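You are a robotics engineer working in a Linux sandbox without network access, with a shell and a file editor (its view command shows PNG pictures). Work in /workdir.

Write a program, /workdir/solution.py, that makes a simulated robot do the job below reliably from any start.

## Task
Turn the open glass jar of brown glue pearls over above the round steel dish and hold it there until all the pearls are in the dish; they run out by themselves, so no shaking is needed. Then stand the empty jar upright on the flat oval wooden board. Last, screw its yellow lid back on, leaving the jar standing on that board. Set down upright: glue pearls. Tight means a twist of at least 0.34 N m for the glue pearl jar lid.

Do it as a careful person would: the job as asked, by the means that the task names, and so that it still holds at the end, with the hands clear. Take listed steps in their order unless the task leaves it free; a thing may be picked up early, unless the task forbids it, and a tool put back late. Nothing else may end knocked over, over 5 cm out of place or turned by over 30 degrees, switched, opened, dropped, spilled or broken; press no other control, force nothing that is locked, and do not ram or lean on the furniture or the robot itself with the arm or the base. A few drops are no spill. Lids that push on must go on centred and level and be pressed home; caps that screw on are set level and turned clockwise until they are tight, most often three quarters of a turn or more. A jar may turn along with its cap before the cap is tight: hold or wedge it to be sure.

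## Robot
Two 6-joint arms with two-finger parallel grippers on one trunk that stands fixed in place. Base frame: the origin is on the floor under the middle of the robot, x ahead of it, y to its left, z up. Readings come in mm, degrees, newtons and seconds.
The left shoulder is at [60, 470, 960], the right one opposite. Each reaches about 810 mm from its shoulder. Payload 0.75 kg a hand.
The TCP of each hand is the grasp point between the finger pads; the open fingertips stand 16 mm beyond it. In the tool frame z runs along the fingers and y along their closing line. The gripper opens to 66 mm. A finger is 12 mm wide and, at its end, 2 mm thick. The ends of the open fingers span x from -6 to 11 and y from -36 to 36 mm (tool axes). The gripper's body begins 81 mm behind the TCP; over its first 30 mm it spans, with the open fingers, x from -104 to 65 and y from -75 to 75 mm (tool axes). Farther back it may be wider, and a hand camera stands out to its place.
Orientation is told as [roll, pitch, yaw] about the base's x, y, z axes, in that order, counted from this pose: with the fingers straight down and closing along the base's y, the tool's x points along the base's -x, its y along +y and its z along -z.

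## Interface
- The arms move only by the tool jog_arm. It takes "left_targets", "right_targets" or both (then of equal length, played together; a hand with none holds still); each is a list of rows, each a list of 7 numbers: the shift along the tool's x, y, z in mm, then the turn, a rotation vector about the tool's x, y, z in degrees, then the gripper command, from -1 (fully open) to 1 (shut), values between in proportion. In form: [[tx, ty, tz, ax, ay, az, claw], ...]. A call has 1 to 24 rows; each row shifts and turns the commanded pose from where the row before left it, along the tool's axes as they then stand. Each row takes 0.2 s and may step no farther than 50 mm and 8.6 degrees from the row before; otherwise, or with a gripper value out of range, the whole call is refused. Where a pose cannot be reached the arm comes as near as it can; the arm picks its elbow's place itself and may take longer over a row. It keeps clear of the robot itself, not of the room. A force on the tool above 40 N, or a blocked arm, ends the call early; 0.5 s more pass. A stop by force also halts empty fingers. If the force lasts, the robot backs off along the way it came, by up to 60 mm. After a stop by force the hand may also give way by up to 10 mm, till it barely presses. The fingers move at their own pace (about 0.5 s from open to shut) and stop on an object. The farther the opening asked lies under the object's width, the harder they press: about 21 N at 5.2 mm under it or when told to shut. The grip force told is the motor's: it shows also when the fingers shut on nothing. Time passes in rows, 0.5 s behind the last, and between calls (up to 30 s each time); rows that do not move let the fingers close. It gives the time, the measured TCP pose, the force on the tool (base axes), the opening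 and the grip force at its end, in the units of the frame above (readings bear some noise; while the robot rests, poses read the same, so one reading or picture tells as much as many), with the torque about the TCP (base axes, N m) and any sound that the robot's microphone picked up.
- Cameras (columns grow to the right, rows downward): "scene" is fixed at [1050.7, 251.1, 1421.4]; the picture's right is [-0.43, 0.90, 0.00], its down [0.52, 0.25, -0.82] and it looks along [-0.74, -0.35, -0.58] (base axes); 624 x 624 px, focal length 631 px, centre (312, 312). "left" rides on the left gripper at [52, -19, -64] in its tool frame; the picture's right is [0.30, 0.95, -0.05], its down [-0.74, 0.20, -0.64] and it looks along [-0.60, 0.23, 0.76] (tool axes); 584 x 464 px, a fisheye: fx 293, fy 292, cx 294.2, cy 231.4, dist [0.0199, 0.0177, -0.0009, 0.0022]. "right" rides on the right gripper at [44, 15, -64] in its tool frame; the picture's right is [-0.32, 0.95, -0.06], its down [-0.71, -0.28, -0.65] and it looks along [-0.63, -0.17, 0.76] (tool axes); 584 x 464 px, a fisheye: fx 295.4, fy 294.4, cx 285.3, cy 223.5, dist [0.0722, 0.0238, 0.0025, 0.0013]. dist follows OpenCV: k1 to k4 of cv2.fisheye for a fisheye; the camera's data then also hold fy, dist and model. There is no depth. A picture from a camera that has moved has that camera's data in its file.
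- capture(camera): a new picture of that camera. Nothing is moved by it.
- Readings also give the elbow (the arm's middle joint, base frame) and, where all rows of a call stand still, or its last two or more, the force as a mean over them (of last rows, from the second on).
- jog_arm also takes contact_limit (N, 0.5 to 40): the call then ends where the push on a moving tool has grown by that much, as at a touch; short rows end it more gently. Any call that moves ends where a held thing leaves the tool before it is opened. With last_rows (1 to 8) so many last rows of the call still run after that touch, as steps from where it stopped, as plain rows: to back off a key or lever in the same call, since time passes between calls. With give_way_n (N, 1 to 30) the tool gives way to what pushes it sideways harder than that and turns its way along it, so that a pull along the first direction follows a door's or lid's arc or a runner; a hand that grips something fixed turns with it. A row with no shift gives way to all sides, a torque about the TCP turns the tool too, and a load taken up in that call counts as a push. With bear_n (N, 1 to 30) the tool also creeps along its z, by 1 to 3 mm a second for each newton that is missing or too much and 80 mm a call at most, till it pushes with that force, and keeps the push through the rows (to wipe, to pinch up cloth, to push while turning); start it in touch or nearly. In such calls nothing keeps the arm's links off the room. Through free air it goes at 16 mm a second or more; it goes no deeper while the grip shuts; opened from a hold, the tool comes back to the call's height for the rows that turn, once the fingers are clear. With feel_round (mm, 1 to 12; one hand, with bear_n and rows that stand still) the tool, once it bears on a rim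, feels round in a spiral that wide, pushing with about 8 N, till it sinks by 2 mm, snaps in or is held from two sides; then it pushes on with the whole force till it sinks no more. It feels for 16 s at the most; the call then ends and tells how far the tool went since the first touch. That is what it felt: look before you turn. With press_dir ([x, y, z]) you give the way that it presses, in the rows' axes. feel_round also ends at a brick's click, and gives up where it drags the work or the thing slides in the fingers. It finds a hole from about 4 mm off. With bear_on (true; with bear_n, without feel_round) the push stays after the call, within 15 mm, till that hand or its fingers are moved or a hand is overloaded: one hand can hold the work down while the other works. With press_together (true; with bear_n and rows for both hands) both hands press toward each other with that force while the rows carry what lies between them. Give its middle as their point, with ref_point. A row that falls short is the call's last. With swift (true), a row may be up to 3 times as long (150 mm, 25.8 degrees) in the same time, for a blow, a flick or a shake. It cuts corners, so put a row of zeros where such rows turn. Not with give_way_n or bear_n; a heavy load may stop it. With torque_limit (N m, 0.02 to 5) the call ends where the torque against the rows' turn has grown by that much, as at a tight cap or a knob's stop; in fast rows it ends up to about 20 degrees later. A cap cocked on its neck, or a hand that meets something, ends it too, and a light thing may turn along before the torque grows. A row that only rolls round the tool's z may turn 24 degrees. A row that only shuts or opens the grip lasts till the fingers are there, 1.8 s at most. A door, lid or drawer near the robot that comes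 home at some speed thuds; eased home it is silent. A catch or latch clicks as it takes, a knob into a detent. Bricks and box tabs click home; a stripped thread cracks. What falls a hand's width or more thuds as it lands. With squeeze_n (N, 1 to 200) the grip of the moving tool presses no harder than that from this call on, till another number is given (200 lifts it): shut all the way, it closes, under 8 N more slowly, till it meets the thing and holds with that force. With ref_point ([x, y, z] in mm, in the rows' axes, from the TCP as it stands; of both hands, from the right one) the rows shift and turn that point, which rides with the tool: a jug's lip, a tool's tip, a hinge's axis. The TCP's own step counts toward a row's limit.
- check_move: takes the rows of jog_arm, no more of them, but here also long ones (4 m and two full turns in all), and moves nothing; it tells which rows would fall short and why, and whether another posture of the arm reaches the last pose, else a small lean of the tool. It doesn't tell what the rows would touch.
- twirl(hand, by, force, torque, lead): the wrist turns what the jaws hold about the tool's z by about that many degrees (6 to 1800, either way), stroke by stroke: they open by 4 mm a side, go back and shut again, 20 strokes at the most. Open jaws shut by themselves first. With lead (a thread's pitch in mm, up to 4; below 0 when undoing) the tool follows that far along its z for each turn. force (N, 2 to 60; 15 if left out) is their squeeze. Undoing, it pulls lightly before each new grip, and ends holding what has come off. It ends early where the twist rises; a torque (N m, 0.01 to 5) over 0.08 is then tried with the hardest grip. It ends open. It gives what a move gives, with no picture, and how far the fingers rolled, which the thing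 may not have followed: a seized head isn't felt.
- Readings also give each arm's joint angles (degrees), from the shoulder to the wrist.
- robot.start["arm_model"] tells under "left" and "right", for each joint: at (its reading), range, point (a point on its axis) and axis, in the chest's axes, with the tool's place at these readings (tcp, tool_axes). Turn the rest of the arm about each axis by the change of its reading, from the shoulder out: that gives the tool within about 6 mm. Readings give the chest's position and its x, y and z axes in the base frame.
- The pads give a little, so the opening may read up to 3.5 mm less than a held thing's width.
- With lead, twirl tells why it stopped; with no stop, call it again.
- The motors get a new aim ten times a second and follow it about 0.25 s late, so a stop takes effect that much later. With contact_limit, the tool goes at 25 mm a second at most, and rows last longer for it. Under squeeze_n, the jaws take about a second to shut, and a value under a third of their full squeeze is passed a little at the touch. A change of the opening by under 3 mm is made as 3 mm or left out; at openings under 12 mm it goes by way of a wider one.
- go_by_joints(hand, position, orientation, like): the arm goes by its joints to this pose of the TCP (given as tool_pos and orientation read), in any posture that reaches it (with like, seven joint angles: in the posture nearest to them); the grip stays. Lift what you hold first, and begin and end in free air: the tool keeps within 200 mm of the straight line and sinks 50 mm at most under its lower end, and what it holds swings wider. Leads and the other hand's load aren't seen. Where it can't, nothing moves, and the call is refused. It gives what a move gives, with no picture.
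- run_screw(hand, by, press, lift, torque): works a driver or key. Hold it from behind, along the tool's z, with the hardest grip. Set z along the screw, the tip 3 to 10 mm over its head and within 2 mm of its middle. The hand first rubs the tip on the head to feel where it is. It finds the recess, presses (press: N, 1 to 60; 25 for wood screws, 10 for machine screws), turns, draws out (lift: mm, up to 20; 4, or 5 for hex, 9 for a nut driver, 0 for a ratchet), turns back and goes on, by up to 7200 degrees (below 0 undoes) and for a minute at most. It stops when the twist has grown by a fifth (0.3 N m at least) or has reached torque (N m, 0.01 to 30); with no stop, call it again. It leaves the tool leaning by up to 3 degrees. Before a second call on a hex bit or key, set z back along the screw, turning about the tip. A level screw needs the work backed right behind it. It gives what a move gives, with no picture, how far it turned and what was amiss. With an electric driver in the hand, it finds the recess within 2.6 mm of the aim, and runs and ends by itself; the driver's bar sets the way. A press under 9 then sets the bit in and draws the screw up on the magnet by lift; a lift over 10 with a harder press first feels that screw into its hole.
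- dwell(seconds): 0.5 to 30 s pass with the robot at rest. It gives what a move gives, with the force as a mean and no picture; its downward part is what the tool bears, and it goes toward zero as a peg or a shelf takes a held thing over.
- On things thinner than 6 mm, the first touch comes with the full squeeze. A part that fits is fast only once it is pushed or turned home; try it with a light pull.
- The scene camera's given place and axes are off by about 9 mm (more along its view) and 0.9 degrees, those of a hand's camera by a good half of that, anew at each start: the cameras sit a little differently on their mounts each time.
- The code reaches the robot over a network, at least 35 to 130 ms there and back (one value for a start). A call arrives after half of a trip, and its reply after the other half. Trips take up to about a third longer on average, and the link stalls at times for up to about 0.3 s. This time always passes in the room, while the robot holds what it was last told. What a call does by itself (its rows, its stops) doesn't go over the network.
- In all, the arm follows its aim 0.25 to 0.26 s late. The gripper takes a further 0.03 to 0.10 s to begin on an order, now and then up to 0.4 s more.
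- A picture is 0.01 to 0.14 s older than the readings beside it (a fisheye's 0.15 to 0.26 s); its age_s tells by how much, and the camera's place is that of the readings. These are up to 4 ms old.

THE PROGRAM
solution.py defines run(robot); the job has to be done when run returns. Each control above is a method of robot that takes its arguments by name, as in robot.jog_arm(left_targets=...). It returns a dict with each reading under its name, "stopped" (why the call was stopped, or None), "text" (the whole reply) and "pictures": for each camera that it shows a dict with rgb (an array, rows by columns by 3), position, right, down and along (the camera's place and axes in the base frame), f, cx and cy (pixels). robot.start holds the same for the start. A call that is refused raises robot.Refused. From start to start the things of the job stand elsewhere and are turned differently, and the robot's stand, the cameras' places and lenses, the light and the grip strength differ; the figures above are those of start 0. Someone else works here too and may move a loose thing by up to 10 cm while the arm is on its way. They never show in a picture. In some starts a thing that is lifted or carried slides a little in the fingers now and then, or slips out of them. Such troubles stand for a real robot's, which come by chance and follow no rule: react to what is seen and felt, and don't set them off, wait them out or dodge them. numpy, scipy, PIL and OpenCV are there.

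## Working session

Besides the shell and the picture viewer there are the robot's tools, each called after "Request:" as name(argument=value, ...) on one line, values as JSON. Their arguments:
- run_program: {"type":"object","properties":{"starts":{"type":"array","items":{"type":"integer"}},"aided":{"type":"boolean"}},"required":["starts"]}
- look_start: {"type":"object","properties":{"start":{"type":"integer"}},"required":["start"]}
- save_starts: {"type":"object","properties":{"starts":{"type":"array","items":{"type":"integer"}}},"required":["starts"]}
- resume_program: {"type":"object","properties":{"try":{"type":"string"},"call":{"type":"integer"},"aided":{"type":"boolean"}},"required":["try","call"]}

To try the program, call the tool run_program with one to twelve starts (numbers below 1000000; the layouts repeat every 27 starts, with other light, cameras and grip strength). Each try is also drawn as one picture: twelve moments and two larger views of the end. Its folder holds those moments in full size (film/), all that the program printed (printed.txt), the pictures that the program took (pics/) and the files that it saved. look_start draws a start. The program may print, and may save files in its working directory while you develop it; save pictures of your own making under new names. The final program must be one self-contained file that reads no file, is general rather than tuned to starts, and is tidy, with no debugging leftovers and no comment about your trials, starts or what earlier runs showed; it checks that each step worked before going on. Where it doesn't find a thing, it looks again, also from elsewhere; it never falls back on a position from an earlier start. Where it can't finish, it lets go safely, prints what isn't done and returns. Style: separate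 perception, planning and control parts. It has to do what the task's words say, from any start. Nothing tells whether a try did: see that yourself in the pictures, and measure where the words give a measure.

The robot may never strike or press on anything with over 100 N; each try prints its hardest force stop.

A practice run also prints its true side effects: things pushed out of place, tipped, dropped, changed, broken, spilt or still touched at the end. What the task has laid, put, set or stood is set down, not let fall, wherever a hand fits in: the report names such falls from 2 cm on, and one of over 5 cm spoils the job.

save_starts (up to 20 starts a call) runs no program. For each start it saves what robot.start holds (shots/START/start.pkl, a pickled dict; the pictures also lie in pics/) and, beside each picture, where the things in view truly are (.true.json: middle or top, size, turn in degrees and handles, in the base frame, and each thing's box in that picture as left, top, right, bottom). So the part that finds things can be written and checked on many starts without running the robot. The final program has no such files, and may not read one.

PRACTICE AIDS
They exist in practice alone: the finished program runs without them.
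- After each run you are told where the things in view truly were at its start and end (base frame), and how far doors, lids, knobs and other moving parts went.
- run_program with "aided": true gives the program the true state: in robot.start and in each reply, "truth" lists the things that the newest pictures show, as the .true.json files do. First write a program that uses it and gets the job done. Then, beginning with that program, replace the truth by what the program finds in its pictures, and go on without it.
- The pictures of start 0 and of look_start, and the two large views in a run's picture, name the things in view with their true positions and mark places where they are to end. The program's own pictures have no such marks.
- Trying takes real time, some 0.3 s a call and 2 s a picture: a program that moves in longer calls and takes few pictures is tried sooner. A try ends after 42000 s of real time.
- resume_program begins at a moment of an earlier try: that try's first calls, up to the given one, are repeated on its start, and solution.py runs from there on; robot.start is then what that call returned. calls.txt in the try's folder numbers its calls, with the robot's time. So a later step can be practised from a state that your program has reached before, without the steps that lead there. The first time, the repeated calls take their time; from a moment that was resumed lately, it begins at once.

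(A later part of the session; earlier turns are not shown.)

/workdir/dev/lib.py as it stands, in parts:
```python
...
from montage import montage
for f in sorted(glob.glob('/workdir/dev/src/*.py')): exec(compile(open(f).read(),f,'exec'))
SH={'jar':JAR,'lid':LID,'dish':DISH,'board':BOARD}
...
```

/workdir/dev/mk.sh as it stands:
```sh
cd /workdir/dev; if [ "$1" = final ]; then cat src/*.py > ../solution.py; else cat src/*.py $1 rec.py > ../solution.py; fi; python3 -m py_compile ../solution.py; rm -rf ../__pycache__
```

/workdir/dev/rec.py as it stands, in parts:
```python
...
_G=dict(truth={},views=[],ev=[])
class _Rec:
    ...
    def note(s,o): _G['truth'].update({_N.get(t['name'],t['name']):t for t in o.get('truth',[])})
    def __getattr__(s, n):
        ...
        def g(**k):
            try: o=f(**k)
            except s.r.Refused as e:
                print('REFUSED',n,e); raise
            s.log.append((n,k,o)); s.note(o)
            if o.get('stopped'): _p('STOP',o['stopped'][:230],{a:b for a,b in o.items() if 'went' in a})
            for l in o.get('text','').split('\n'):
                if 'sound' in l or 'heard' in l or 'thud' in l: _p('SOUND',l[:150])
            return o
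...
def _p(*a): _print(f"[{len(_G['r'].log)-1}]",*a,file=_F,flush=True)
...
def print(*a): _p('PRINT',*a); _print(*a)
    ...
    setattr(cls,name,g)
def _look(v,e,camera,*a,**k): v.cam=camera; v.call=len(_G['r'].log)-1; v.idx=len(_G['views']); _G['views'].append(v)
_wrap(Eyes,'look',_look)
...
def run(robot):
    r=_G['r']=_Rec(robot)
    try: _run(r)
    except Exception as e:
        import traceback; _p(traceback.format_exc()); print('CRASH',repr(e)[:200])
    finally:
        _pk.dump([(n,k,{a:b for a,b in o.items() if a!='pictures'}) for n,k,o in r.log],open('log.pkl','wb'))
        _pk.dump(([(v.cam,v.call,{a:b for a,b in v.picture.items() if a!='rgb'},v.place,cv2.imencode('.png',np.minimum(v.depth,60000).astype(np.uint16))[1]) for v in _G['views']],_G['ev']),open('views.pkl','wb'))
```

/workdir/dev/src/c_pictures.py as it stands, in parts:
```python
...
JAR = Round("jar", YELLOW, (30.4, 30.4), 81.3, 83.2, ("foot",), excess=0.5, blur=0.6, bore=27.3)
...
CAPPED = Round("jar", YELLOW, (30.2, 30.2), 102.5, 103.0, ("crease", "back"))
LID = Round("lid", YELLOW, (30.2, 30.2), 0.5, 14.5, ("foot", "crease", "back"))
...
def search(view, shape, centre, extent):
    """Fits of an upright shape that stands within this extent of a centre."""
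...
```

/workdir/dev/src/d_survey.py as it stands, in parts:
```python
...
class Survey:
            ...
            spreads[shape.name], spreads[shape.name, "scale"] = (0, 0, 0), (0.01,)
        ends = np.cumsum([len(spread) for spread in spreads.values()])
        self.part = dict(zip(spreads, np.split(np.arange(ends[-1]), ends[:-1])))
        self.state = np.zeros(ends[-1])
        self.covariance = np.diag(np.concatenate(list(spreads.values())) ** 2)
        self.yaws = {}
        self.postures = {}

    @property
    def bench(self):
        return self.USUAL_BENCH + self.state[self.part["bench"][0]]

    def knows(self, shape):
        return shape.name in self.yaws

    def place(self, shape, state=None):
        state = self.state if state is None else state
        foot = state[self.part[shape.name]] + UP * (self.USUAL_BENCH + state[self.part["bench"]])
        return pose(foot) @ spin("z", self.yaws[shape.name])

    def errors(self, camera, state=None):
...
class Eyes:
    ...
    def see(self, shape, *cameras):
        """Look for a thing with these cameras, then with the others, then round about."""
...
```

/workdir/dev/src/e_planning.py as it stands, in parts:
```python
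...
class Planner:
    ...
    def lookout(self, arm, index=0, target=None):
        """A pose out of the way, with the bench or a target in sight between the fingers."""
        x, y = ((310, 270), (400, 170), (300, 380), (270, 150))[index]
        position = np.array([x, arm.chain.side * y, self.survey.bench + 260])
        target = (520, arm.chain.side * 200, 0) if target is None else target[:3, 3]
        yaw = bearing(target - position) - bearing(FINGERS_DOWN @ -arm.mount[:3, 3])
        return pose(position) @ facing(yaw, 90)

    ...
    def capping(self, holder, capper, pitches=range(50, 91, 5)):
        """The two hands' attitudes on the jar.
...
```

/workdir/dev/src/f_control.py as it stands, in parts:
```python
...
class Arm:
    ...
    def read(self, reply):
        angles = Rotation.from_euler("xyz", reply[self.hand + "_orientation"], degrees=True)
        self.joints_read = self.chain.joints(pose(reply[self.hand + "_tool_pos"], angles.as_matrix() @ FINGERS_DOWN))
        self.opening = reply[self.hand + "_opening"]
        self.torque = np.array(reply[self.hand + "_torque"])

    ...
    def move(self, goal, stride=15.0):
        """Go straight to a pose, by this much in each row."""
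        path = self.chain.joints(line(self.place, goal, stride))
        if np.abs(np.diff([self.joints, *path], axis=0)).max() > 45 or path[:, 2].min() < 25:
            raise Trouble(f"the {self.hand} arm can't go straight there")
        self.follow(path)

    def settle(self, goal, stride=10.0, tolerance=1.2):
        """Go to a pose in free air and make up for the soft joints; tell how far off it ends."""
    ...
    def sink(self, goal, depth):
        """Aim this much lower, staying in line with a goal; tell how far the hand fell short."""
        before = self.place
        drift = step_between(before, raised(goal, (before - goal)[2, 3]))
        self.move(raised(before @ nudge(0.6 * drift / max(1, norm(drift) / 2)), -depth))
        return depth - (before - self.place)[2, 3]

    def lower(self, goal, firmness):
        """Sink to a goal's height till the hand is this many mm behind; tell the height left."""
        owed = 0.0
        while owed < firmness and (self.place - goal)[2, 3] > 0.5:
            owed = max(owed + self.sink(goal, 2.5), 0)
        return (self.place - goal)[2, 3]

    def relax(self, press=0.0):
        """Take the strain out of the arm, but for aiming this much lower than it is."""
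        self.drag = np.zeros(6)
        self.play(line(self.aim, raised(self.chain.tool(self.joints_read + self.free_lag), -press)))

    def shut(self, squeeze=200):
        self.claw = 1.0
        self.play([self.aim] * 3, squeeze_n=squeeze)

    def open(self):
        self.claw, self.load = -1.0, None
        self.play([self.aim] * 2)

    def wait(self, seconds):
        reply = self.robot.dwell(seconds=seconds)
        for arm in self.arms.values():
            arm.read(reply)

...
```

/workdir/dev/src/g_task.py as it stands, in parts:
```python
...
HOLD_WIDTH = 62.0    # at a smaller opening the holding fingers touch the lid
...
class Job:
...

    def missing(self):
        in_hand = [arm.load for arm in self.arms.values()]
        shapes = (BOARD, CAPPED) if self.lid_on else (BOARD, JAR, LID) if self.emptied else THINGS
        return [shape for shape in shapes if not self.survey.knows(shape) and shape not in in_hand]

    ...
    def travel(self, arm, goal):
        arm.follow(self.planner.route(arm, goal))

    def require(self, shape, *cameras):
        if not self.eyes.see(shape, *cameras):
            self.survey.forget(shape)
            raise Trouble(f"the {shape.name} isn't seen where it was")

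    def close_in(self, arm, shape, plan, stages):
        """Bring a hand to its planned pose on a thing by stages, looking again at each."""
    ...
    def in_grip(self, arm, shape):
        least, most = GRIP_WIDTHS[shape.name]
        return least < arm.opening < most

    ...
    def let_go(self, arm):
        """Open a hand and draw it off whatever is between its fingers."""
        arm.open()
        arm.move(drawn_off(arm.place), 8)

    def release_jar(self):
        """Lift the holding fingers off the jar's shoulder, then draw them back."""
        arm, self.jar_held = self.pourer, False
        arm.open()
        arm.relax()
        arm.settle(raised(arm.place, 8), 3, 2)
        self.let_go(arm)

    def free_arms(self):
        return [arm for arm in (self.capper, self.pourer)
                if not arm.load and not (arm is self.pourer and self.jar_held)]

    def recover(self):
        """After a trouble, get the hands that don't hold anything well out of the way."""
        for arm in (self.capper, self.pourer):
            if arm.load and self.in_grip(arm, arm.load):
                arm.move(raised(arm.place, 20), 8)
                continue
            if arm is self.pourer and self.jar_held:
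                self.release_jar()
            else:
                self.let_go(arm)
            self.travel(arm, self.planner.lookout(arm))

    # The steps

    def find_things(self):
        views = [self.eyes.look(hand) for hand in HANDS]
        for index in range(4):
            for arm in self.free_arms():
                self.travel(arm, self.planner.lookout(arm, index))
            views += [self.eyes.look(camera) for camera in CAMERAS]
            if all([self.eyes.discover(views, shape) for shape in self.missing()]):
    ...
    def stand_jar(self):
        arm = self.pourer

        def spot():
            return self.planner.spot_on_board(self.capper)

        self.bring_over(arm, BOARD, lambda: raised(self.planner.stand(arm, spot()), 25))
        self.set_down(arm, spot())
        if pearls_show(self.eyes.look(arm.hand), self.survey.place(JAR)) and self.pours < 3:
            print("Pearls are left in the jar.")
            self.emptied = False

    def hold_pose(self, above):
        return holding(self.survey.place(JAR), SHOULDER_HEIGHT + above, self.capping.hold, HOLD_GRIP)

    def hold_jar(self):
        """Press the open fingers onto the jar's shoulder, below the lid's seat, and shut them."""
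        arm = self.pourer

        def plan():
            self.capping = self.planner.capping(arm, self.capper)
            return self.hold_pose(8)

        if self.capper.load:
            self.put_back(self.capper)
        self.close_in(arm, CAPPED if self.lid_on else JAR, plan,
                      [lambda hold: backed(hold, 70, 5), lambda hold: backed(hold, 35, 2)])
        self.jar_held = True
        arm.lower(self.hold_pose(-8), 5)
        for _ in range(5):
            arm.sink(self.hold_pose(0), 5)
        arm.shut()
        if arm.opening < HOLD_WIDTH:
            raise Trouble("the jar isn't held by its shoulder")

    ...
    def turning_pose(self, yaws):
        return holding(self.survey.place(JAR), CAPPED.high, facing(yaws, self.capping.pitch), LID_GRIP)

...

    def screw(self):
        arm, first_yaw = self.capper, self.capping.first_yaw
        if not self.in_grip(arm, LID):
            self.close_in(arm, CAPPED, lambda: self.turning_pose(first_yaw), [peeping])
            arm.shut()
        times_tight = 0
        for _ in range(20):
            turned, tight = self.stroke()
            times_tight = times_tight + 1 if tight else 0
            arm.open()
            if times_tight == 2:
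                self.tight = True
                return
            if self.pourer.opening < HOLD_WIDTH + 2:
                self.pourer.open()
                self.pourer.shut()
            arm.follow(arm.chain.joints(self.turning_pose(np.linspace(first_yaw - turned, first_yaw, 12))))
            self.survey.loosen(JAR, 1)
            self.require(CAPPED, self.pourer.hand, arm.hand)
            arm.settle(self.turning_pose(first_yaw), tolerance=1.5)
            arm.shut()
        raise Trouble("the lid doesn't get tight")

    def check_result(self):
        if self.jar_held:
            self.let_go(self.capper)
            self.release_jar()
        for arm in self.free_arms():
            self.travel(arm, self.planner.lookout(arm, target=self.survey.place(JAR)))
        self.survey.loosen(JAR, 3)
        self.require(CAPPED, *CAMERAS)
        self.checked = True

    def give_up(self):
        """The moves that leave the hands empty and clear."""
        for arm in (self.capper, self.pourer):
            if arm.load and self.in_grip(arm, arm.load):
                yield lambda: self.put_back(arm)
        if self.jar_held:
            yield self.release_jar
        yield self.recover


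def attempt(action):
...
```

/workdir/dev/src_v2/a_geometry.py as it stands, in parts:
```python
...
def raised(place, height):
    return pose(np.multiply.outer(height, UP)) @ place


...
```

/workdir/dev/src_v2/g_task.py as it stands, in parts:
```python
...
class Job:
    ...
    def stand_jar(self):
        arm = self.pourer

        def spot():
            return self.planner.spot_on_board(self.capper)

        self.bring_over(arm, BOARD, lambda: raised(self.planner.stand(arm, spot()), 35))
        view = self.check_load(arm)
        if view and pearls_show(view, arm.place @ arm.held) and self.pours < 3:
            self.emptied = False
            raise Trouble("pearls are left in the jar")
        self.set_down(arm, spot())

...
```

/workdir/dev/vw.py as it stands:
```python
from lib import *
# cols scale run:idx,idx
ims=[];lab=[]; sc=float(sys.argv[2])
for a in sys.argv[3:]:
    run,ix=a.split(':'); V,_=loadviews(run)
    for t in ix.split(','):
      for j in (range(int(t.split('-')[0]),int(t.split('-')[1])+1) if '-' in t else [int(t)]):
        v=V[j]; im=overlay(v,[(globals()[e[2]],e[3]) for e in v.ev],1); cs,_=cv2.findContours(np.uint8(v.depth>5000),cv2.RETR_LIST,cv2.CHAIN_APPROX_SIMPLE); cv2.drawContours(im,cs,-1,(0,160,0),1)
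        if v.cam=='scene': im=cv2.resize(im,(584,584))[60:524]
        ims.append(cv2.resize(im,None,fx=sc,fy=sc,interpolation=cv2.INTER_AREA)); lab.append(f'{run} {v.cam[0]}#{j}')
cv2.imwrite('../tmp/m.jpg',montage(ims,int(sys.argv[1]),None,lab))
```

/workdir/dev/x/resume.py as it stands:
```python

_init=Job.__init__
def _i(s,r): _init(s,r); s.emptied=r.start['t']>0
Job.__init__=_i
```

View /workdir/runs/030_start2/film.png

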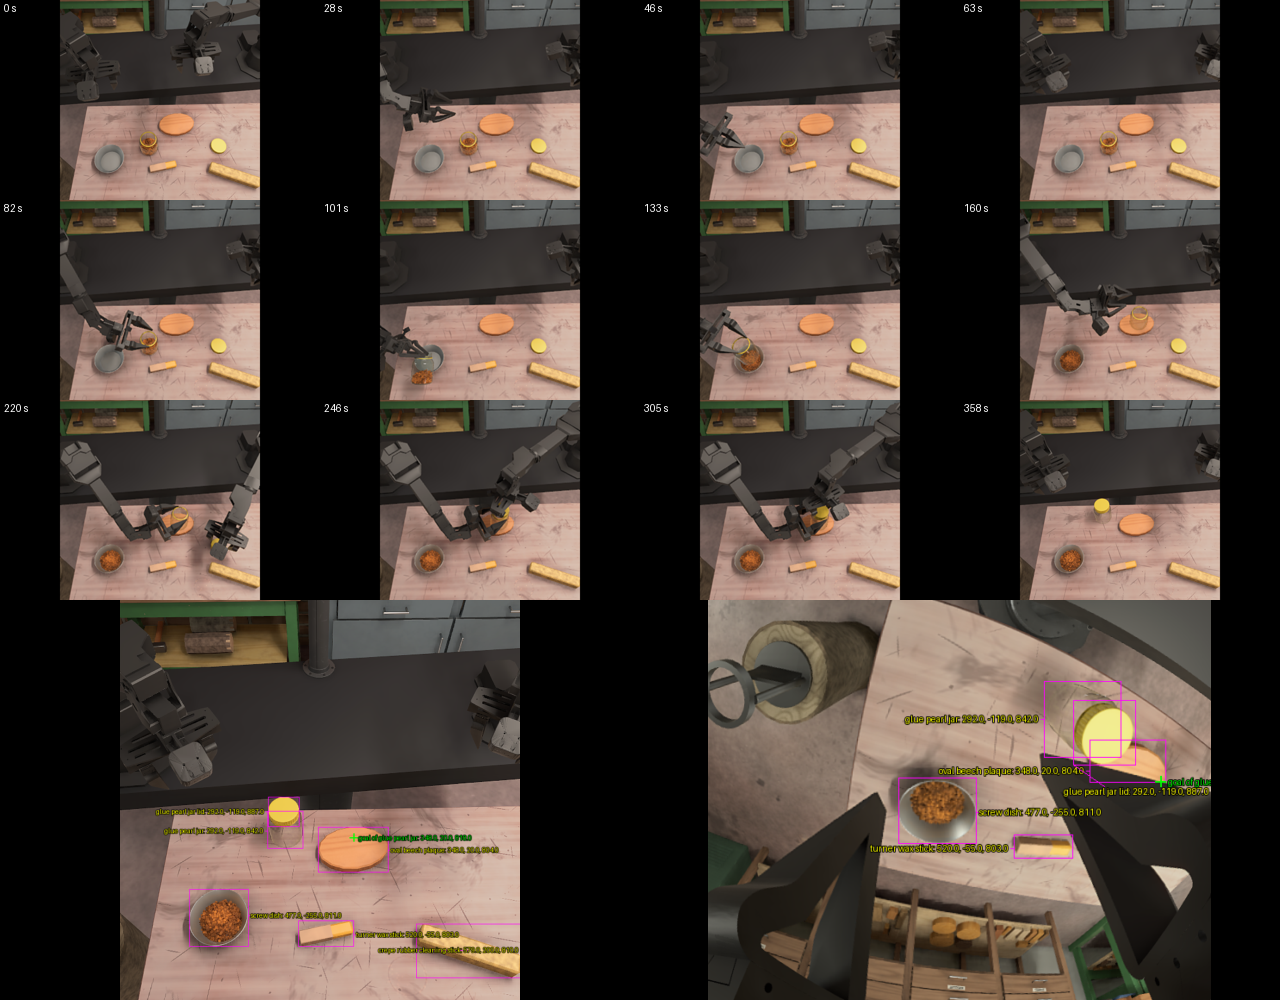

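```bash
cd /workdir/runs; for s in 0 3 6 7 9 10; do echo == $s; tail -n 2 030_start$s/dbg.txt | cut -c1-150; cat 030_start$s/printed.txt; done; dmesg 2>/dev/null | tail -8; for s in 1 4 5 8 11; do echo == $s; grep -E "below|PRINT|SOUND|NOT SEEN|REJ" 030_start$s/dbg.txt | cut -c1-150;  grep -A5 "= check_result" 030_start$s/dbg.txt | cut -c1-150; done
```

```text
== 0
[126] settle l t190 1.1 [531.  211.6 821.2] F [10 -5 -5] w [66.0, 65.7] jar[565, 46, 875]y-52t0 lid[525, 217, 811]y-51t0
[127]   l#44 lid NOT SEEN v0.83 s0.70
The jar has slid in the fingers; gripping it anew.
== 3
[30]   r#15 load jar ok w53.9 slid-1.9 [ 5.6 -0.   4.9] pitch 22.6 roll -0.2 tilt 64.9 jar[689, -256, 892]y-122t65
[31] settle r t49 0.58 [ 649.2 -259.3  910.6] F [3 2 3] w [66.1, 53.5] jar[688, -258, 891]y-122t65 lid[432, 208, 799]y-9t0
== 6
[30]   r#16 load jar ok w53.2 slid-1.0 [ 4.4 -1.   4.3] pitch 22.4 roll -1.7 tilt 65.8 jar[441, -208, 898]y-132t64
[31] settle r t50 0.92 [ 405.6 -220.9  919.9] F [  1   1 -12] w [66.0, 53.2] jar[441, -208, 902]y-131t64 lid[442, 259, 810]y-65t0
== 7
[45]   l#19 load jar ok w53.8 slid-1.8 [5.4 0.2 4.6] pitch 23.1 roll -0.5 tilt 0.6 jar[506, -88, 877]y90t0
[48]   s#20 board ok v0.81 s0.96 q0.96 top [498.8 -85.9 778.3] n [1.7 2.4] -> [505.  -80.5 787.7] err [-1.   0.5 -3.3]
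== 9
[103]   r#40 below s0.98 [  1.3  -1.  107.2] tilt 0.8 true [  1.   -2.  108.5] 1 F [-7.1, 10.9, -2.8]
[105] settle l t156 0.6 [288.3 134.1 946.6] F [-6  8  0] w [58.7, 65.6] jar[282, 130, 880]y162t0 lid[281, 130, 940]y122t1
== 10
[47]   l#23 load jar ok w53.1 slid4.8 [-1.1 -0.1  6.4] pitch 25.9 roll -0.6 tilt 0.2 jar[500, -64, 876]y19t1
[55] lower l t97 15.27 [500.1 -57.5 908.9] F [10 -6  7] w [53.1, 65.9] jar[500, -64, 864]y19t1 lid[500, -221, 801]y-155t0
== 1
[45]   r#22 board NOT SEEN v0.56 s0.00
[46] PRINT Trouble: stopped in row 1 (right hand): the held thing left the tool; the commanded pose is now the measured one
[101]   s#38 jar NOT SEEN v0.22 s0.63
[104]   r#42 below s0.95 [  0.5  -0.4 104.6] tilt 0.8 true [  0.    0.  105.5] 0 F [17.3, -18.0, 1.7]
[114]   r#43 below s0.93 [ -0.5  -1.9 102.3] tilt 0.4 true [  0.   -2.  103.5] 1 F [-1.3, 2.6, 1.7]
[117]   r#44 below s0.96 [ -0.5   0.3 101.1] tilt 0.6 true [ -1.    1.  102.5] 0 F [8.6, -10.5, -3.2]
[119]   r#45 below s0.95 [ 0.1  1.7 98.3] tilt 0.4 true [ 0.   2.  99.5] 1 F [14.9, -18.4, 0.3]
[121]   r#46 below s0.87 [-0.2  1.2 96.6] tilt 0.7 true [ 0.   2.  97.5] 1 F [12.1, -13.7, 7.2]
[123]   r#47 below s0.92 [ 0.1  0.3 94.6] tilt 1.0 true [ 0.   1.  95.5] 1 F [-13.9, 15.3, -3.5]
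[125]   r#48 below s0.94 [-0.  -1.5 91.5] tilt 0.7 true [ 0.  -1.  92.5] 0 F [-13.5, 16.5, -2.1]
[127]   r#49 below s0.94 [-0.1 -0.8 88.8] tilt 0.5 true [ 0.   0.  89.5] 0 F [-1.3, 1.9, 4.6]
[202] ===== check_result
[203] open l t321  [457.9  83.5 926.1] F [ 15 -17   0] w [66.1, 65.0] jar[453, 82, 869]y-9t0 lid[453, 82, 914]y61t0
[205] open r t324  [455.5  81.6 899.3] F [ 6  7 14] w [66.1, 66.1] jar[453, 82, 869]y-9t0 lid[453, 82, 914]y61t0
[206] relax r t325  [455.5  81.6 899.2] F [-5 -4  1] w [66.1, 66.1] jar[453, 82, 869]y-9t0 lid[453, 82, 914]y61t0
[208] settle r t328 1.51 [456.5  80.9 906.4] F [14 13 -9] w [66.1, 66.1] jar[453, 81, 869]y-9t0 lid[453, 81, 914]y61t0
[209] open r t329  [456.6  80.8 906.4] F [ 14  13 -10] w [66.1, 66.1] jar[453, 81, 869]y-9t0 lid[453, 81, 914]y61t0
== 4
[99]   r#40 below s0.96 [  0.4  -0.1 108.9] tilt 5.0 true [  0.    0.  109.5] 2 F [-13.1, 19.6, -7.2]
[108]   r#41 below s0.94 [ 0.2 -0.4 98.3] tilt 1.2 true [ 0.   1.  99.5] 3 F [13.9, -20.0, 2.1]
[110]   r#42 below s0.96 [-0.  -0.  94.6] tilt 0.9 true [-1.   1.  96.5] 3 F [20.0, -27.9, 3.5]
[112]   r#43 below s0.96 [ 0.  -0.1 91.5] tilt 0.7 true [-1.   1.  92.5] 3 F [17.4, -27.5, 2.7]
[114]   r#44 below s0.93 [ 0.5 -0.6 89.8] tilt 1.4 true [ 0.   0.  90.5] 3 F [18.1, -25.5, 4.2]
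[181] ===== check_result
[182] open l t284  [358.4  21.9 921.5] F [-11  14  -3] w [65.9, 64.4] jar[361, 19, 867]y-68t0 lid[361, 19, 912]y167t0
[184] open r t287  [357.2  17.9 896.8] F [-8 -5 17] w [65.9, 65.9] jar[361, 19, 867]y-68t0 lid[361, 19, 912]y167t0
[185] relax r t288  [356.9  17.9 896.9] F [-10  -8   0] w [65.9, 66.2] jar[361, 19, 867]y-68t0 lid[361, 19, 912]y167t0
[186] settle r t289 1.45 [357.3  18.4 903.6] F [ 6  4 -8] w [65.9, 65.9] jar[361, 19, 867]y-68t0 lid[361, 19, 912]y167t0
[187] open r t291  [357.3  18.4 903.6] F [ 6  4 -8] w [65.9, 65.9] jar[361, 19, 867]y-68t0 lid[361, 19, 912]y167t0
== 5
[93]   r#40 below s0.96 [  1.8   1.1 106.1] tilt 1.6 true [  2.    2.  106.5] 1 F [3.0, -2.8, 6.4]
[96]   r#41 below s0.98 [  0.6  -0.5 101.6] tilt 0.6 true [  1.    0.  101.5] 0 F [-1.1, 0.7, -9.1]
[98]   r#42 below s1.00 [  0.7  -0.5 101.4] tilt 0.4 true [  1.    0.  101.5] 0 F [1.5, -1.6, 6.7]
[100]   r#43 below s0.98 [-0.   0.4 94.8] tilt 0.3 true [ 0.   1.  95.5] 0 F [-0.1, 1.0, 4.1]
[102]   r#44 below s1.00 [-0.7  0.2 92.6] tilt 0.3 true [ 0.   1.  91.5] 0 F [0.4, 0.2, 5.4]
[104]   r#45 below s0.93 [-0.2 -0.4 89.4] tilt 0.8 true [ 0.   0.  89.5] 0 F [4.4, -4.1, 8.3]
[158] ===== check_result
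[159] open l t258  [362.5  87.3 918.4] F [-11  15  -3] w [66.0, 65.6] jar[361, 85, 861]y18t0 lid[361, 85, 906]y152t0
[161] open r t262  [360.6  84.5 890.3] F [ 1  1 -1] w [66.0, 66.0] jar[361, 85, 861]y18t0 lid[361, 85, 906]y152t0
[162] relax r t264  [359.3  82.6 892.4] F [-2 -2  3] w [66.0, 66.0] jar[361, 85, 861]y17t0 lid[361, 85, 906]y151t0
[167] settle r t270 1.76 [359.3  81.7 898.9] F [  2   1 -10] w [66.0, 66.0] jar[361, 85, 861]y16t0 lid[361, 85, 906]y150t0
[168] open r t271  [359.4  81.8 899. ] F [  2   1 -10] w [66.0, 66.0] jar[361, 85, 861]y16t0 lid[361, 85, 906]y150t0
== 8
[22] PRINT Trouble: stopped in row 6 (right hand): the held thing left the tool; the commanded pose is now the measured one
[143]   r#54 below s0.96 [  1.1   0.3 105.6] tilt 0.2 true [  2.    0.  106.5] 0 F [12.5, -15.9, 3.4]
[153]   r#55 below s0.96 [  1.9  -0.9 102.8] tilt 0.9 true [  2.   -1.  103.5] 1 F [-0.3, -1.2, 2.7]
[163]   r#56 below s0.95 [  0.6   0.1 101.5] tilt 0.7 true [  1.    0.  101.5] 0 F [1.8, -3.0, 6.6]
[165]   r#57 below s0.96 [ 0.7  0.  97.8] tilt 0.3 true [ 1.   0.  98.5] 0 F [-16.1, 18.8, -3.2]
[167]   r#58 below s0.98 [-0.2  0.2 91.8] tilt 0.4 true [ 0.   0.  91.5] 1 F [2.4, -3.8, 5.5]
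[169]   r#59 below s0.96 [-0.  -0.1 90.6] tilt 0.6 true [ 1.   0.  90.5] 0 F [0.2, -0.6, 5.1]
[171]   r#60 below s0.98 [-0.  -0.5 88.9] tilt 0.6 true [ 0.   0.  89.5] 0 F [0.2, 1.8, 5.4]
[248]   r#73 jar NOT SEEN v0.99 s0.63
[252] ===== check_result
[253] open l t378  [504.2  58.5 929.6] F [ 17 -18   2] w [66.1, 65.0] jar[504, 60, 871]y87t1 lid[504, 61, 916]y118t1
[255] open r t381  [502.1  55.2 904.1] F [-8 -4  9] w [66.1, 66.1] jar[504, 60, 871]y87t0 lid[504, 60, 916]y118t0
[256] relax r t382  [502.   55.4 904.2] F [ 9  7 -5] w [66.1, 66.1] jar[504, 60, 871]y87t0 lid[504, 60, 916]y118t0
[257] settle r t383 1.16 [501.2  55.1 911.5] F [ 15  11 -11] w [66.1, 66.1] jar[504, 60, 871]y87t0 lid[504, 60, 916]y118t0
[258] open r t384  [501.4  55.  912.5] F [ 16  12 -10] w [66.1, 66.1] jar[504, 60, 871]y87t0 lid[504, 60, 916]y118t0
== 11
[28] PRINT Trouble: stopped in row 6 (right hand): the held thing left the tool; the commanded pose is now the measured one
[134]   r#51 below s0.89 [  1.    0.3 104.6] tilt 1.2 true [  1.    0.  105.5] 1 F [18.4, -20.7, 1.7]
[139]   r#52 below s0.96 [  0.3  -0.3 101.9] tilt 0.4 true [  1.    0.  102.5] 1 F [13.5, -16.6, 2.9]
[141]   r#53 below s0.94 [-0.1  0.7 96.6] tilt 0.9 true [ 1.   1.  97.5] 1 F [16.2, -18.5, 2.5]
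[143]   r#54 below s0.96 [-0.7 -0.2 90.3] tilt 0.7 true [ 0.   0.  90.5] 1 F [17.9, -22.4, 1.2]
[217] ===== check_result
[218] open l t342  [453.1  76.9 933.3] F [ 14 -16  -3] w [66.0, 65.5] jar[441, 76, 874]y-59t0 lid[441, 76, 919]y128t0
[220] open r t345  [447.9  73.  905.9] F [2 2 9] w [66.0, 66.0] jar[441, 76, 874]y-58t0 lid[441, 76, 919]y128t0
[221] relax r t346  [448.2  73.  905.8] F [ 0  0 -4] w [66.0, 66.0] jar[441, 76, 874]y-58t0 lid[441, 76, 919]y128t0
[222] settle r t347 0.53 [448.6  72.7 913.9] F [ 13  12 -10] w [66.0, 66.0] jar[441, 76, 874]y-58t0 lid[441, 76, 919]y128t0
[223] open r t348  [448.6  72.7 913.9] F [ 10  10 -11] w [66.0, 66.0] jar[441, 76, 874]y-58t0 lid[441, 76, 919]y128t0
```

```bash
cd /workdir/dev; sed -n '/= stand_jar/,/= hold_jar/p' ../runs/030_start1/dbg.txt | cut -c1-170; python3 - <<'E'
def sub(f,a,b,n=1):
    s=open(f).read(); assert s.count(a)>=1,(f,a); open(f,'w').write(s.replace(a,b) if n==0 else s.replace(a,b,n))
sub('rec.py',"s.log.append((n,k,o)); s.note(o)","s.log.append((n,k,{a:b for a,b in o.items() if a!='pictures'})); s.note(o)")
sub('rec.py',"v.idx=len(_G['views']); _G['views'].append(v)","v.idx=len(_G['views']); _G['views'][-1:]=[_pack(x) for x in _G['views'][-1:]]+[v]")
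sub('rec.py',"def _look(","def _pack(v): return v if isinstance(v,tuple) else (v.cam,v.call,{a:b for a,b in v.picture.items() if a!='rgb'},v.place,cv2.imencode('.png',np.minimum(v.depth,60000).astype(np.uint16))[1])\ndef _look(")
s=open('rec.py').read(); a=s.index("        _pk.dump(([(v.cam")
s=s[:a]+"        _pk.dump(([_pack(v) for v in _G['views']],_G['ev']),open('views.pkl','wb'))\n        import resource,time; _p('END mem',resource.getrusage(resource.RUSAGE_SELF).ru_maxrss//1000,'cpu',round(time.process_time()))\n"
open('rec.py','w').write(s)
E
python3 vw.py 3 0.8 030_2:50,61,62 030_8:73 030_1:22,38
```

```text
[39] ===== stand_jar
[40]   s#18 board ok v1.00 s0.95 q0.95 top [453.9  76.9 794.7] n [-0.4 -0.6] -> [454.5  74.5 797.6] err [ 1.5 -0.5 -0.4]
[42]   r#19 load jar ok w53.2 slid12.1 [-7.6 -0.   9.6] pitch 26.3 roll 0.4 tilt 2.6 jar[454, 85, 870]y-2t1
[45]   s#20 board ok v0.64 s0.97 q0.97 top [454.7  72.6 803.4] n [-0.1 -3.1] -> [454.6  74.8 797.6] err [ 1.6 -0.2 -0.4]
[45]   l#21 board ok v0.70 s0.93 q0.93 top [456.   73.2 798.8] n [-3.2  1.5] -> [454.6  74.6 797.5] err [ 1.6 -0.4 -0.5]
[45]   r#22 board NOT SEEN v0.56 s0.00
[46] STOP stopped in row 1 (right hand): the held thing left the tool; the commanded pose is now the measured one {}
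[46] PRINT Trouble: stopped in row 1 (right hand): the held thing left the tool; the commanded pose is now the measured one
[46] ===== recover
[47] open l t92  [ 313.7  269.9 1054.4] F [ 0  0 -2] w [66.1, 0.0] jar[455, 84, 869]y-2t0 lid[418, 257, 805]y-52t0
[50] open r t98  [452.7  70.4 935.5] F [2 2 0] w [66.1, 66.1] jar[455, 84, 869]y-2t0 lid[418, 257, 805]y-52t0
[53] ===== find_things
[60]   s#25 jar ok v1.00 s1.00 q1.00 top [452.2  97.8 802.4] n [ 1.6 -2.5] -> [456.6  82.7 819.2] err [ 1.6 -1.3 -0.8]
[60]   l#26 jar ok v0.68 s0.88 q0.88 top [454.9  85.2 821.3] n [ 2. -1.] -> [457.1  82.7 819.3] err [ 2.1 -1.3 -0.7]
[60]   l#23 jar ok v0.72 s0.84 q0.84 top [459.9  80.2 815.4] n [1.3 0.7] -> [457.5  82.4 819.4] err [ 2.5 -1.6 -0.6]
[60] discover jar True 0 jar[455, 84, 869]y-2t0
[60] ===== hold_jar
```

View /workdir/tmp/m.jpg

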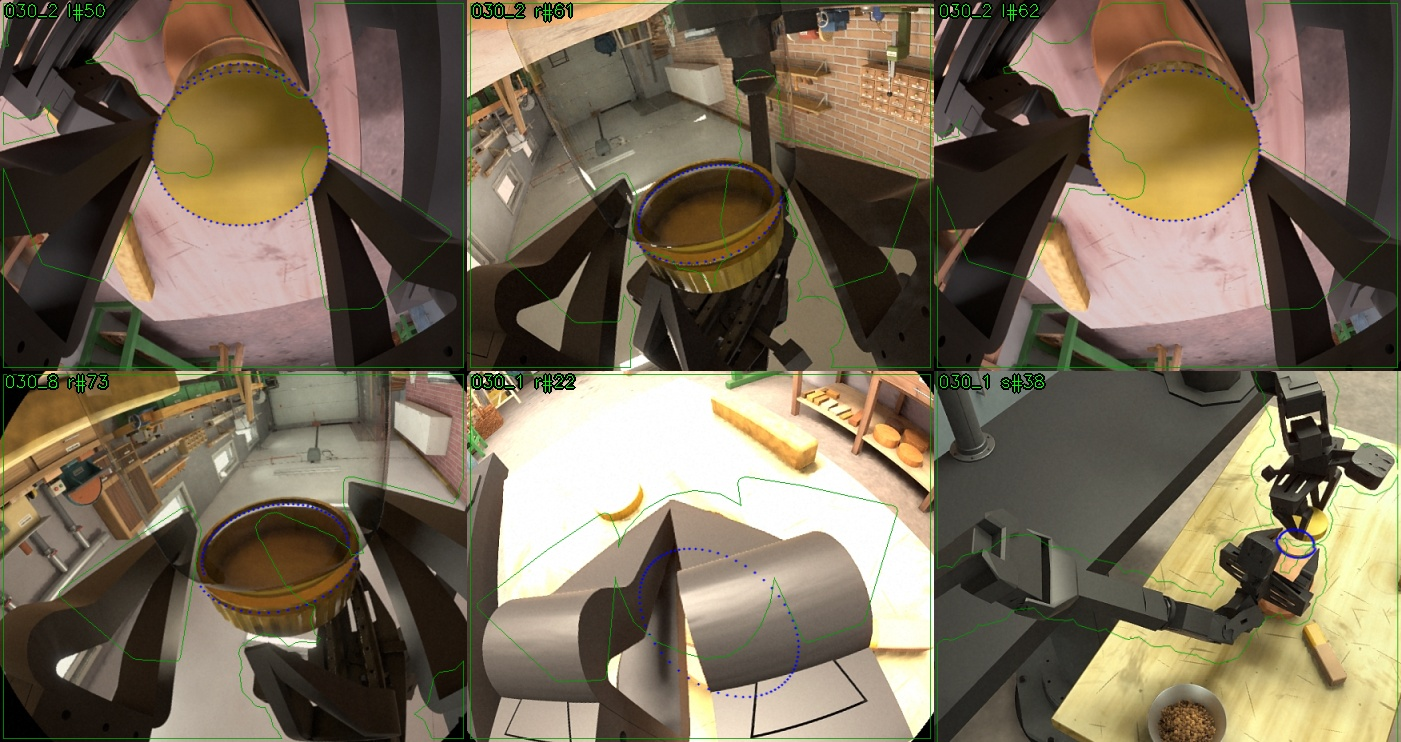

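```bash
cd /workdir/dev; cat > sm.py <<'E'
import sys,re,glob
for pat in sys.argv[1:]:
  for d in sorted(glob.glob('/workdir/runs/'+pat.replace('_','_start')+('' if '_' in pat else '*')),key=lambda d:(d.split('_')[0],int(d.split('start')[1]))):
    out=[];tw=[];last=None
    for l in open(d+'/dbg.txt'):
        if '=====' in l: out.append('|'+{'find_things':'F','take_jar':'TJ','pour':'P','stand_jar':'SJ','hold_jar':'H','take_lid':'TL','set_lid':'SL','screw':'S','check_result':'C'}.get(l.split()[-1],l.split()[-1])); last=None
        m=re.search(r'load (\w+) (ok|NOT SEEN) w\S+ slid(\S+) .*pitch (\S+) roll (\S+)',l)
        if m:
            if m[2]!='ok': out.append('?')
            elif last is None or abs(float(m[3])-last[0])>1.5 or abs(float(m[4])-last[1])>3:
                last=(float(m[3]),float(m[4])); out.append('%.0f/%.0f'%last)
        if 'below' in l: out.append('.')
        if 'capping' in l: out.append('p%s/%s'%(l.split()[3],l.split()[5]))
        if 'PRINT' in l: out.append('<'+l.split('PRINT ')[1].strip().replace('; the commanded pose is now the measured one','').replace('Trouble: ','').replace('the held thing left the tool','LEFT').replace('stopped in ','').replace(' in the fingers; gripping it anew.','')[:60]+l.split()[0]+'>')
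        if 'SOUND' in l: out.append('THUD'+l.split()[0])
        if 'Traceback' in l: out.append('CRASH')
        if '] twist' in l: tw.append(float(l.split()[4]))
        if 'END' in l: out.append(' '.join(l.split()[2:]))
    print(d.split('/')[-1][:3]+'_'+d.split('start')[1],' '.join(out).replace('. ','.'),'tw',len(tw),tw[-4:])
E
python3 sm.py 030 021
```

```text
030_0 |F |TJ -0/22 |P 6/25 <The jar has slid[28]> |put_back 6/25 |TJ -1/22 |P -1/22 1/23 |SJ 1/24 |H p50/40 |TL tw 0 []
030_1 |F |TJ -1/21 |P -0/22 3/23 |SJ 12/26 <row 1 (right hand): LEFT[46]> |recover |F |H p75/40 |TL -1/75 |SL -2/74 ........|S |C tw 29 [0.29, 0.57, 0.92, 0.75]
030_2 |F |TJ -2/22 <row 6 (right hand): LEFT[18]> |recover <row 1 (right hand): LEFT[19]> |P <the jar isn't in the grip[21]> |recover |F |TJ 0/22 |P 0/22 0/29 1/34 |SJ 3/30 |H p90/70 |TL -1/90 |SL -1/90 ? ......|S |C THUD[211] |recover <Not done: jar on the board[220]> tw 28 [0.27, 0.5, 0.79, 1.02]
030_3 |F |TJ -3/22 |P -3/21 tw 0 []
030_4 |F |TJ -1/22 |P -1/22 -1/26 -1/22 |SJ -1/22 |H p90/70 |TL -2/88 |SL -2/88 .....|S |C tw 29 [0.19, 0.4, 0.63, 0.72]
030_5 |F |TJ -2/20 |P -2/22 |SJ -1/24 |H p90/70 |TL -2/90 |SL -1/88 ......|S |C tw 28 [0.3, 0.57, 0.74, 0.72]
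030_6 |F |TJ -1/22 |P -1/22 tw 0 []
030_7 |F |TJ -2/22 |P -2/22 |SJ -2/23 tw 0 []
030_8 |F |TJ 3/22 <row 6 (right hand): LEFT[22]> |recover |F |TJ 0/22 |P -0/22 |SJ 0/23 |H p60/40 |TL -2/59 |SL -2/59 .......|S |C tw 29 [0.29, 0.45, 1.0, 1.09]
030_9 |F |TJ -1/22 |P -2/22 |SJ -1/22 |H p90/70 |TL -1/88 |SL -1/89 . tw 0 []
030_10 |F |TJ -0/22 |P 0/22 1/18 0/24 |SJ 4/26 tw 0 []
030_11 |F |TJ 2/23 <row 6 (right hand): LEFT[28]> |recover |F |TJ -2/23 |P 2/24 |SJ 2/24 |H p75/40 |TL -1/74 |SL -1/74 ....|S |C tw 29 [0.36, 0.52, 0.64, 0.86]
021_0 |F |TJ -1/22 |P 3/23 1/30 |SJ 1/31 <pearls are left in the jar[47]> |recover |P 1/30 0/37 12/34 |SJ <row 8 (right hand): LEFT[73]> |recover |F |TJ 0/23 |SJ 2/25 <pearls are left in the jar[108]> |recover |P 2/24 |SJ 2/27 |H p50/40 |TL -0/50 |SL -0/49 ? <seated [-0.4 -1.1 89.5] 1.2835216048295992[224]> |S <the lid isn't in the grip[520]> |recover |S <the jar isn't seen where it was[527]> |recover |F |H <no way found to reach the jar with both hands[541]> |recover |H <no way found to reach the jar with both hands[547]> |recover |H <no way found to reach the jar with both hands[553]> |recover |recover <Not done: jar on the board, lid screwed tight, last check[565]> tw 61 [0.13, 0.19, 0.32, 0.28]
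021_5 |F |TJ -1/22 |P -0/22 |SJ -0/24 |H p90/70 |TL -2/90 |SL -2/89 -2/85 <seated [-5.5  0.5 89.5] 6.314681081568331[99]> <the lid doesn't sit on the jar's neck[99]> |recover |H p90/70 |SL -2/87 -8/77 <seated [-0.4 -1.4 94.3] 12.122825972600612[135]> <the lid doesn't sit on the jar's neck[135]> |recover |SL -8/77 -13/68 <seated [ 0.7 -0.2 93.2] 9.144748589180416[160]> <the lid doesn't sit on the jar's neck[160]> |recover |SL -14/68 -14/59 <seated [ 1.7 -2.3 94.8] 8.639694948239226[177]> <the lid doesn't sit on the jar's neck[177]> |recover |H p90/70 |SL -14/59 -15/55 <seated [-2.1  2.8 93.6] 2.6849195103885153[223]> |S |C |recover <Not done: jar on the board[323]> tw 35 [0.23, 0.46, 0.71, 0.78]
021_7 |F |TJ -2/22 |P -2/22 |SJ -2/22 |H p70/40 |TL -2/70 |SL -3/69 <seated [ 0.2 -0.1 89.] 0.8532318032402872[114]> |S |C tw 29 [0.28, 0.4, 0.7, 0.74]
021_14 |F |TJ -0/23 |P <row 8 (right hand): LEFT[23]> |recover |F |TJ -1/23 |P -1/22 ? |SJ 6/27 |H p90/40 |TL -2/89 |SL -2/90 -1/85 <seated [ 0.7  0.5 87.7] 5.135010328966938[156]> |S |C tw 28 [0.26, 0.52, 0.68, 0.67]
```

```bash
cd /workdir/dev; cat > ed.py <<'E'
def sub(f,a,b,n=1):
    f='/workdir/dev/'+f; s=open(f).read(); assert s.count(a)>=1,(f,a); open(f,'w').write(s.replace(a,b) if n==0 else s.replace(a,b,n))
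def block(f,start,end,new):
    f='/workdir/dev/'+f; s=open(f).read(); a=s.index(start); b=s.index(end,a) if end else len(s); open(f,'w').write(s[:a]+new+s[b:])
A,B,C,D,E,F,G=['src/'+n+'.py' for n in 'a_geometry b_robot c_pictures d_survey e_planning f_control g_task'.split()]
E
python3 - <<'EE'
from ed import *
block(G,'    def release_jar','    def free_arms','''    def pull_off_holder(self):
        """Lift the holding fingers off the jar's shoulder, then draw them back."""
        arm, self.jar_held = self.pourer, False
        arm.open()
        arm.relax()
        arm.settle(raised(arm.place, 8), 3, 2)
        self.let_go(arm)

    def release_jar(self):
        """Take both hands off the jar; the upper one steadies it, as the lower may be wedged."""
        self.grip_top()
        self.capper.sink(self.capper.place, 5)
        self.pull_off_holder()
        self.capper.lower(raised(self.capper.place, -10), 2)
        self.capper.relax(1)
        self.let_go(self.capper)

''')
block(G,'    def recover','    # The steps','''    def recover(self):
        """After a trouble, get the hands that don't hold anything well out of the way."""
        self.pourer.wait(1)
        for arm in (self.capper, self.pourer):
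            holds_jar = arm is self.pourer and self.jar_held
            if arm.load and self.in_grip(arm, arm.load):
                arm.move(raised(arm.place, 20), 8)
            elif holds_jar and arm.opening >= HOLD_WIDTH and self.survey.knows(JAR):
                arm.relax()
                self.press_jar()
            else:
                self.pull_off_holder() if holds_jar else self.let_go(arm)
                self.travel(arm, self.planner.lookout(arm))

''')
sub(G,'''        arm.lower(self.hold_pose(-8), 5)
        for _ in range(5):
            arm.sink(self.hold_pose(0), 5)
        arm.shut()
''','''        self.press_jar()
        arm.shut()
''')
sub(G,'''    def hold_jar(self):''','''    def press_jar(self):
        self.pourer.lower(self.hold_pose(-8), 5)
        for _ in range(5):
            self.pourer.sink(self.hold_pose(0), 5)

    def hold_jar(self):''')
sub(G,'''    def screw(self):
        arm, first_yaw = self.capper, self.capping.first_yaw
        if not self.in_grip(arm, LID):
            self.close_in(arm, CAPPED, lambda: self.turning_pose(first_yaw), [peeping])
            arm.shut()
''','''    def grip_top(self):
        if not self.in_grip(self.capper, LID):
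            self.close_in(self.capper, self.jar_shape, lambda: self.turning_pose(self.capping.first_yaw), [peeping])
            self.capper.shut()

    def screw(self):
        arm, first_yaw = self.capper, self.capping.first_yaw
        self.grip_top()
''')
sub(G,'CAPPED if self.lid_on else JAR, plan','self.jar_shape, plan')
sub(G,'''    def missing(self):''','''    @property
    def jar_shape(self):
        return CAPPED if self.lid_on else JAR

    def missing(self):''')
sub(G,'''            arm.open()
            if times_tight == 2:
                self.tight = True
                return
''','''            arm.open()
            if times_tight == 2:
                self.tight = True
                arm.shut()
                return
''')
sub(G,'self.require(CAPPED, self.pourer.hand, arm.hand)','self.eyes.see(CAPPED, self.pourer.hand, arm.hand)')
sub(G,'''            self.let_go(self.capper)
            self.release_jar()
''','''            self.release_jar()
''')
sub(G,'''            yield self.release_jar
''','''            yield self.release_jar
        if self.jar_held:
            yield self.pull_off_holder
''')
sub(G,'spot()), 25))','spot()), 35))')
EE
sh mk.sh x/resume.py
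```

```text
(no output)
```

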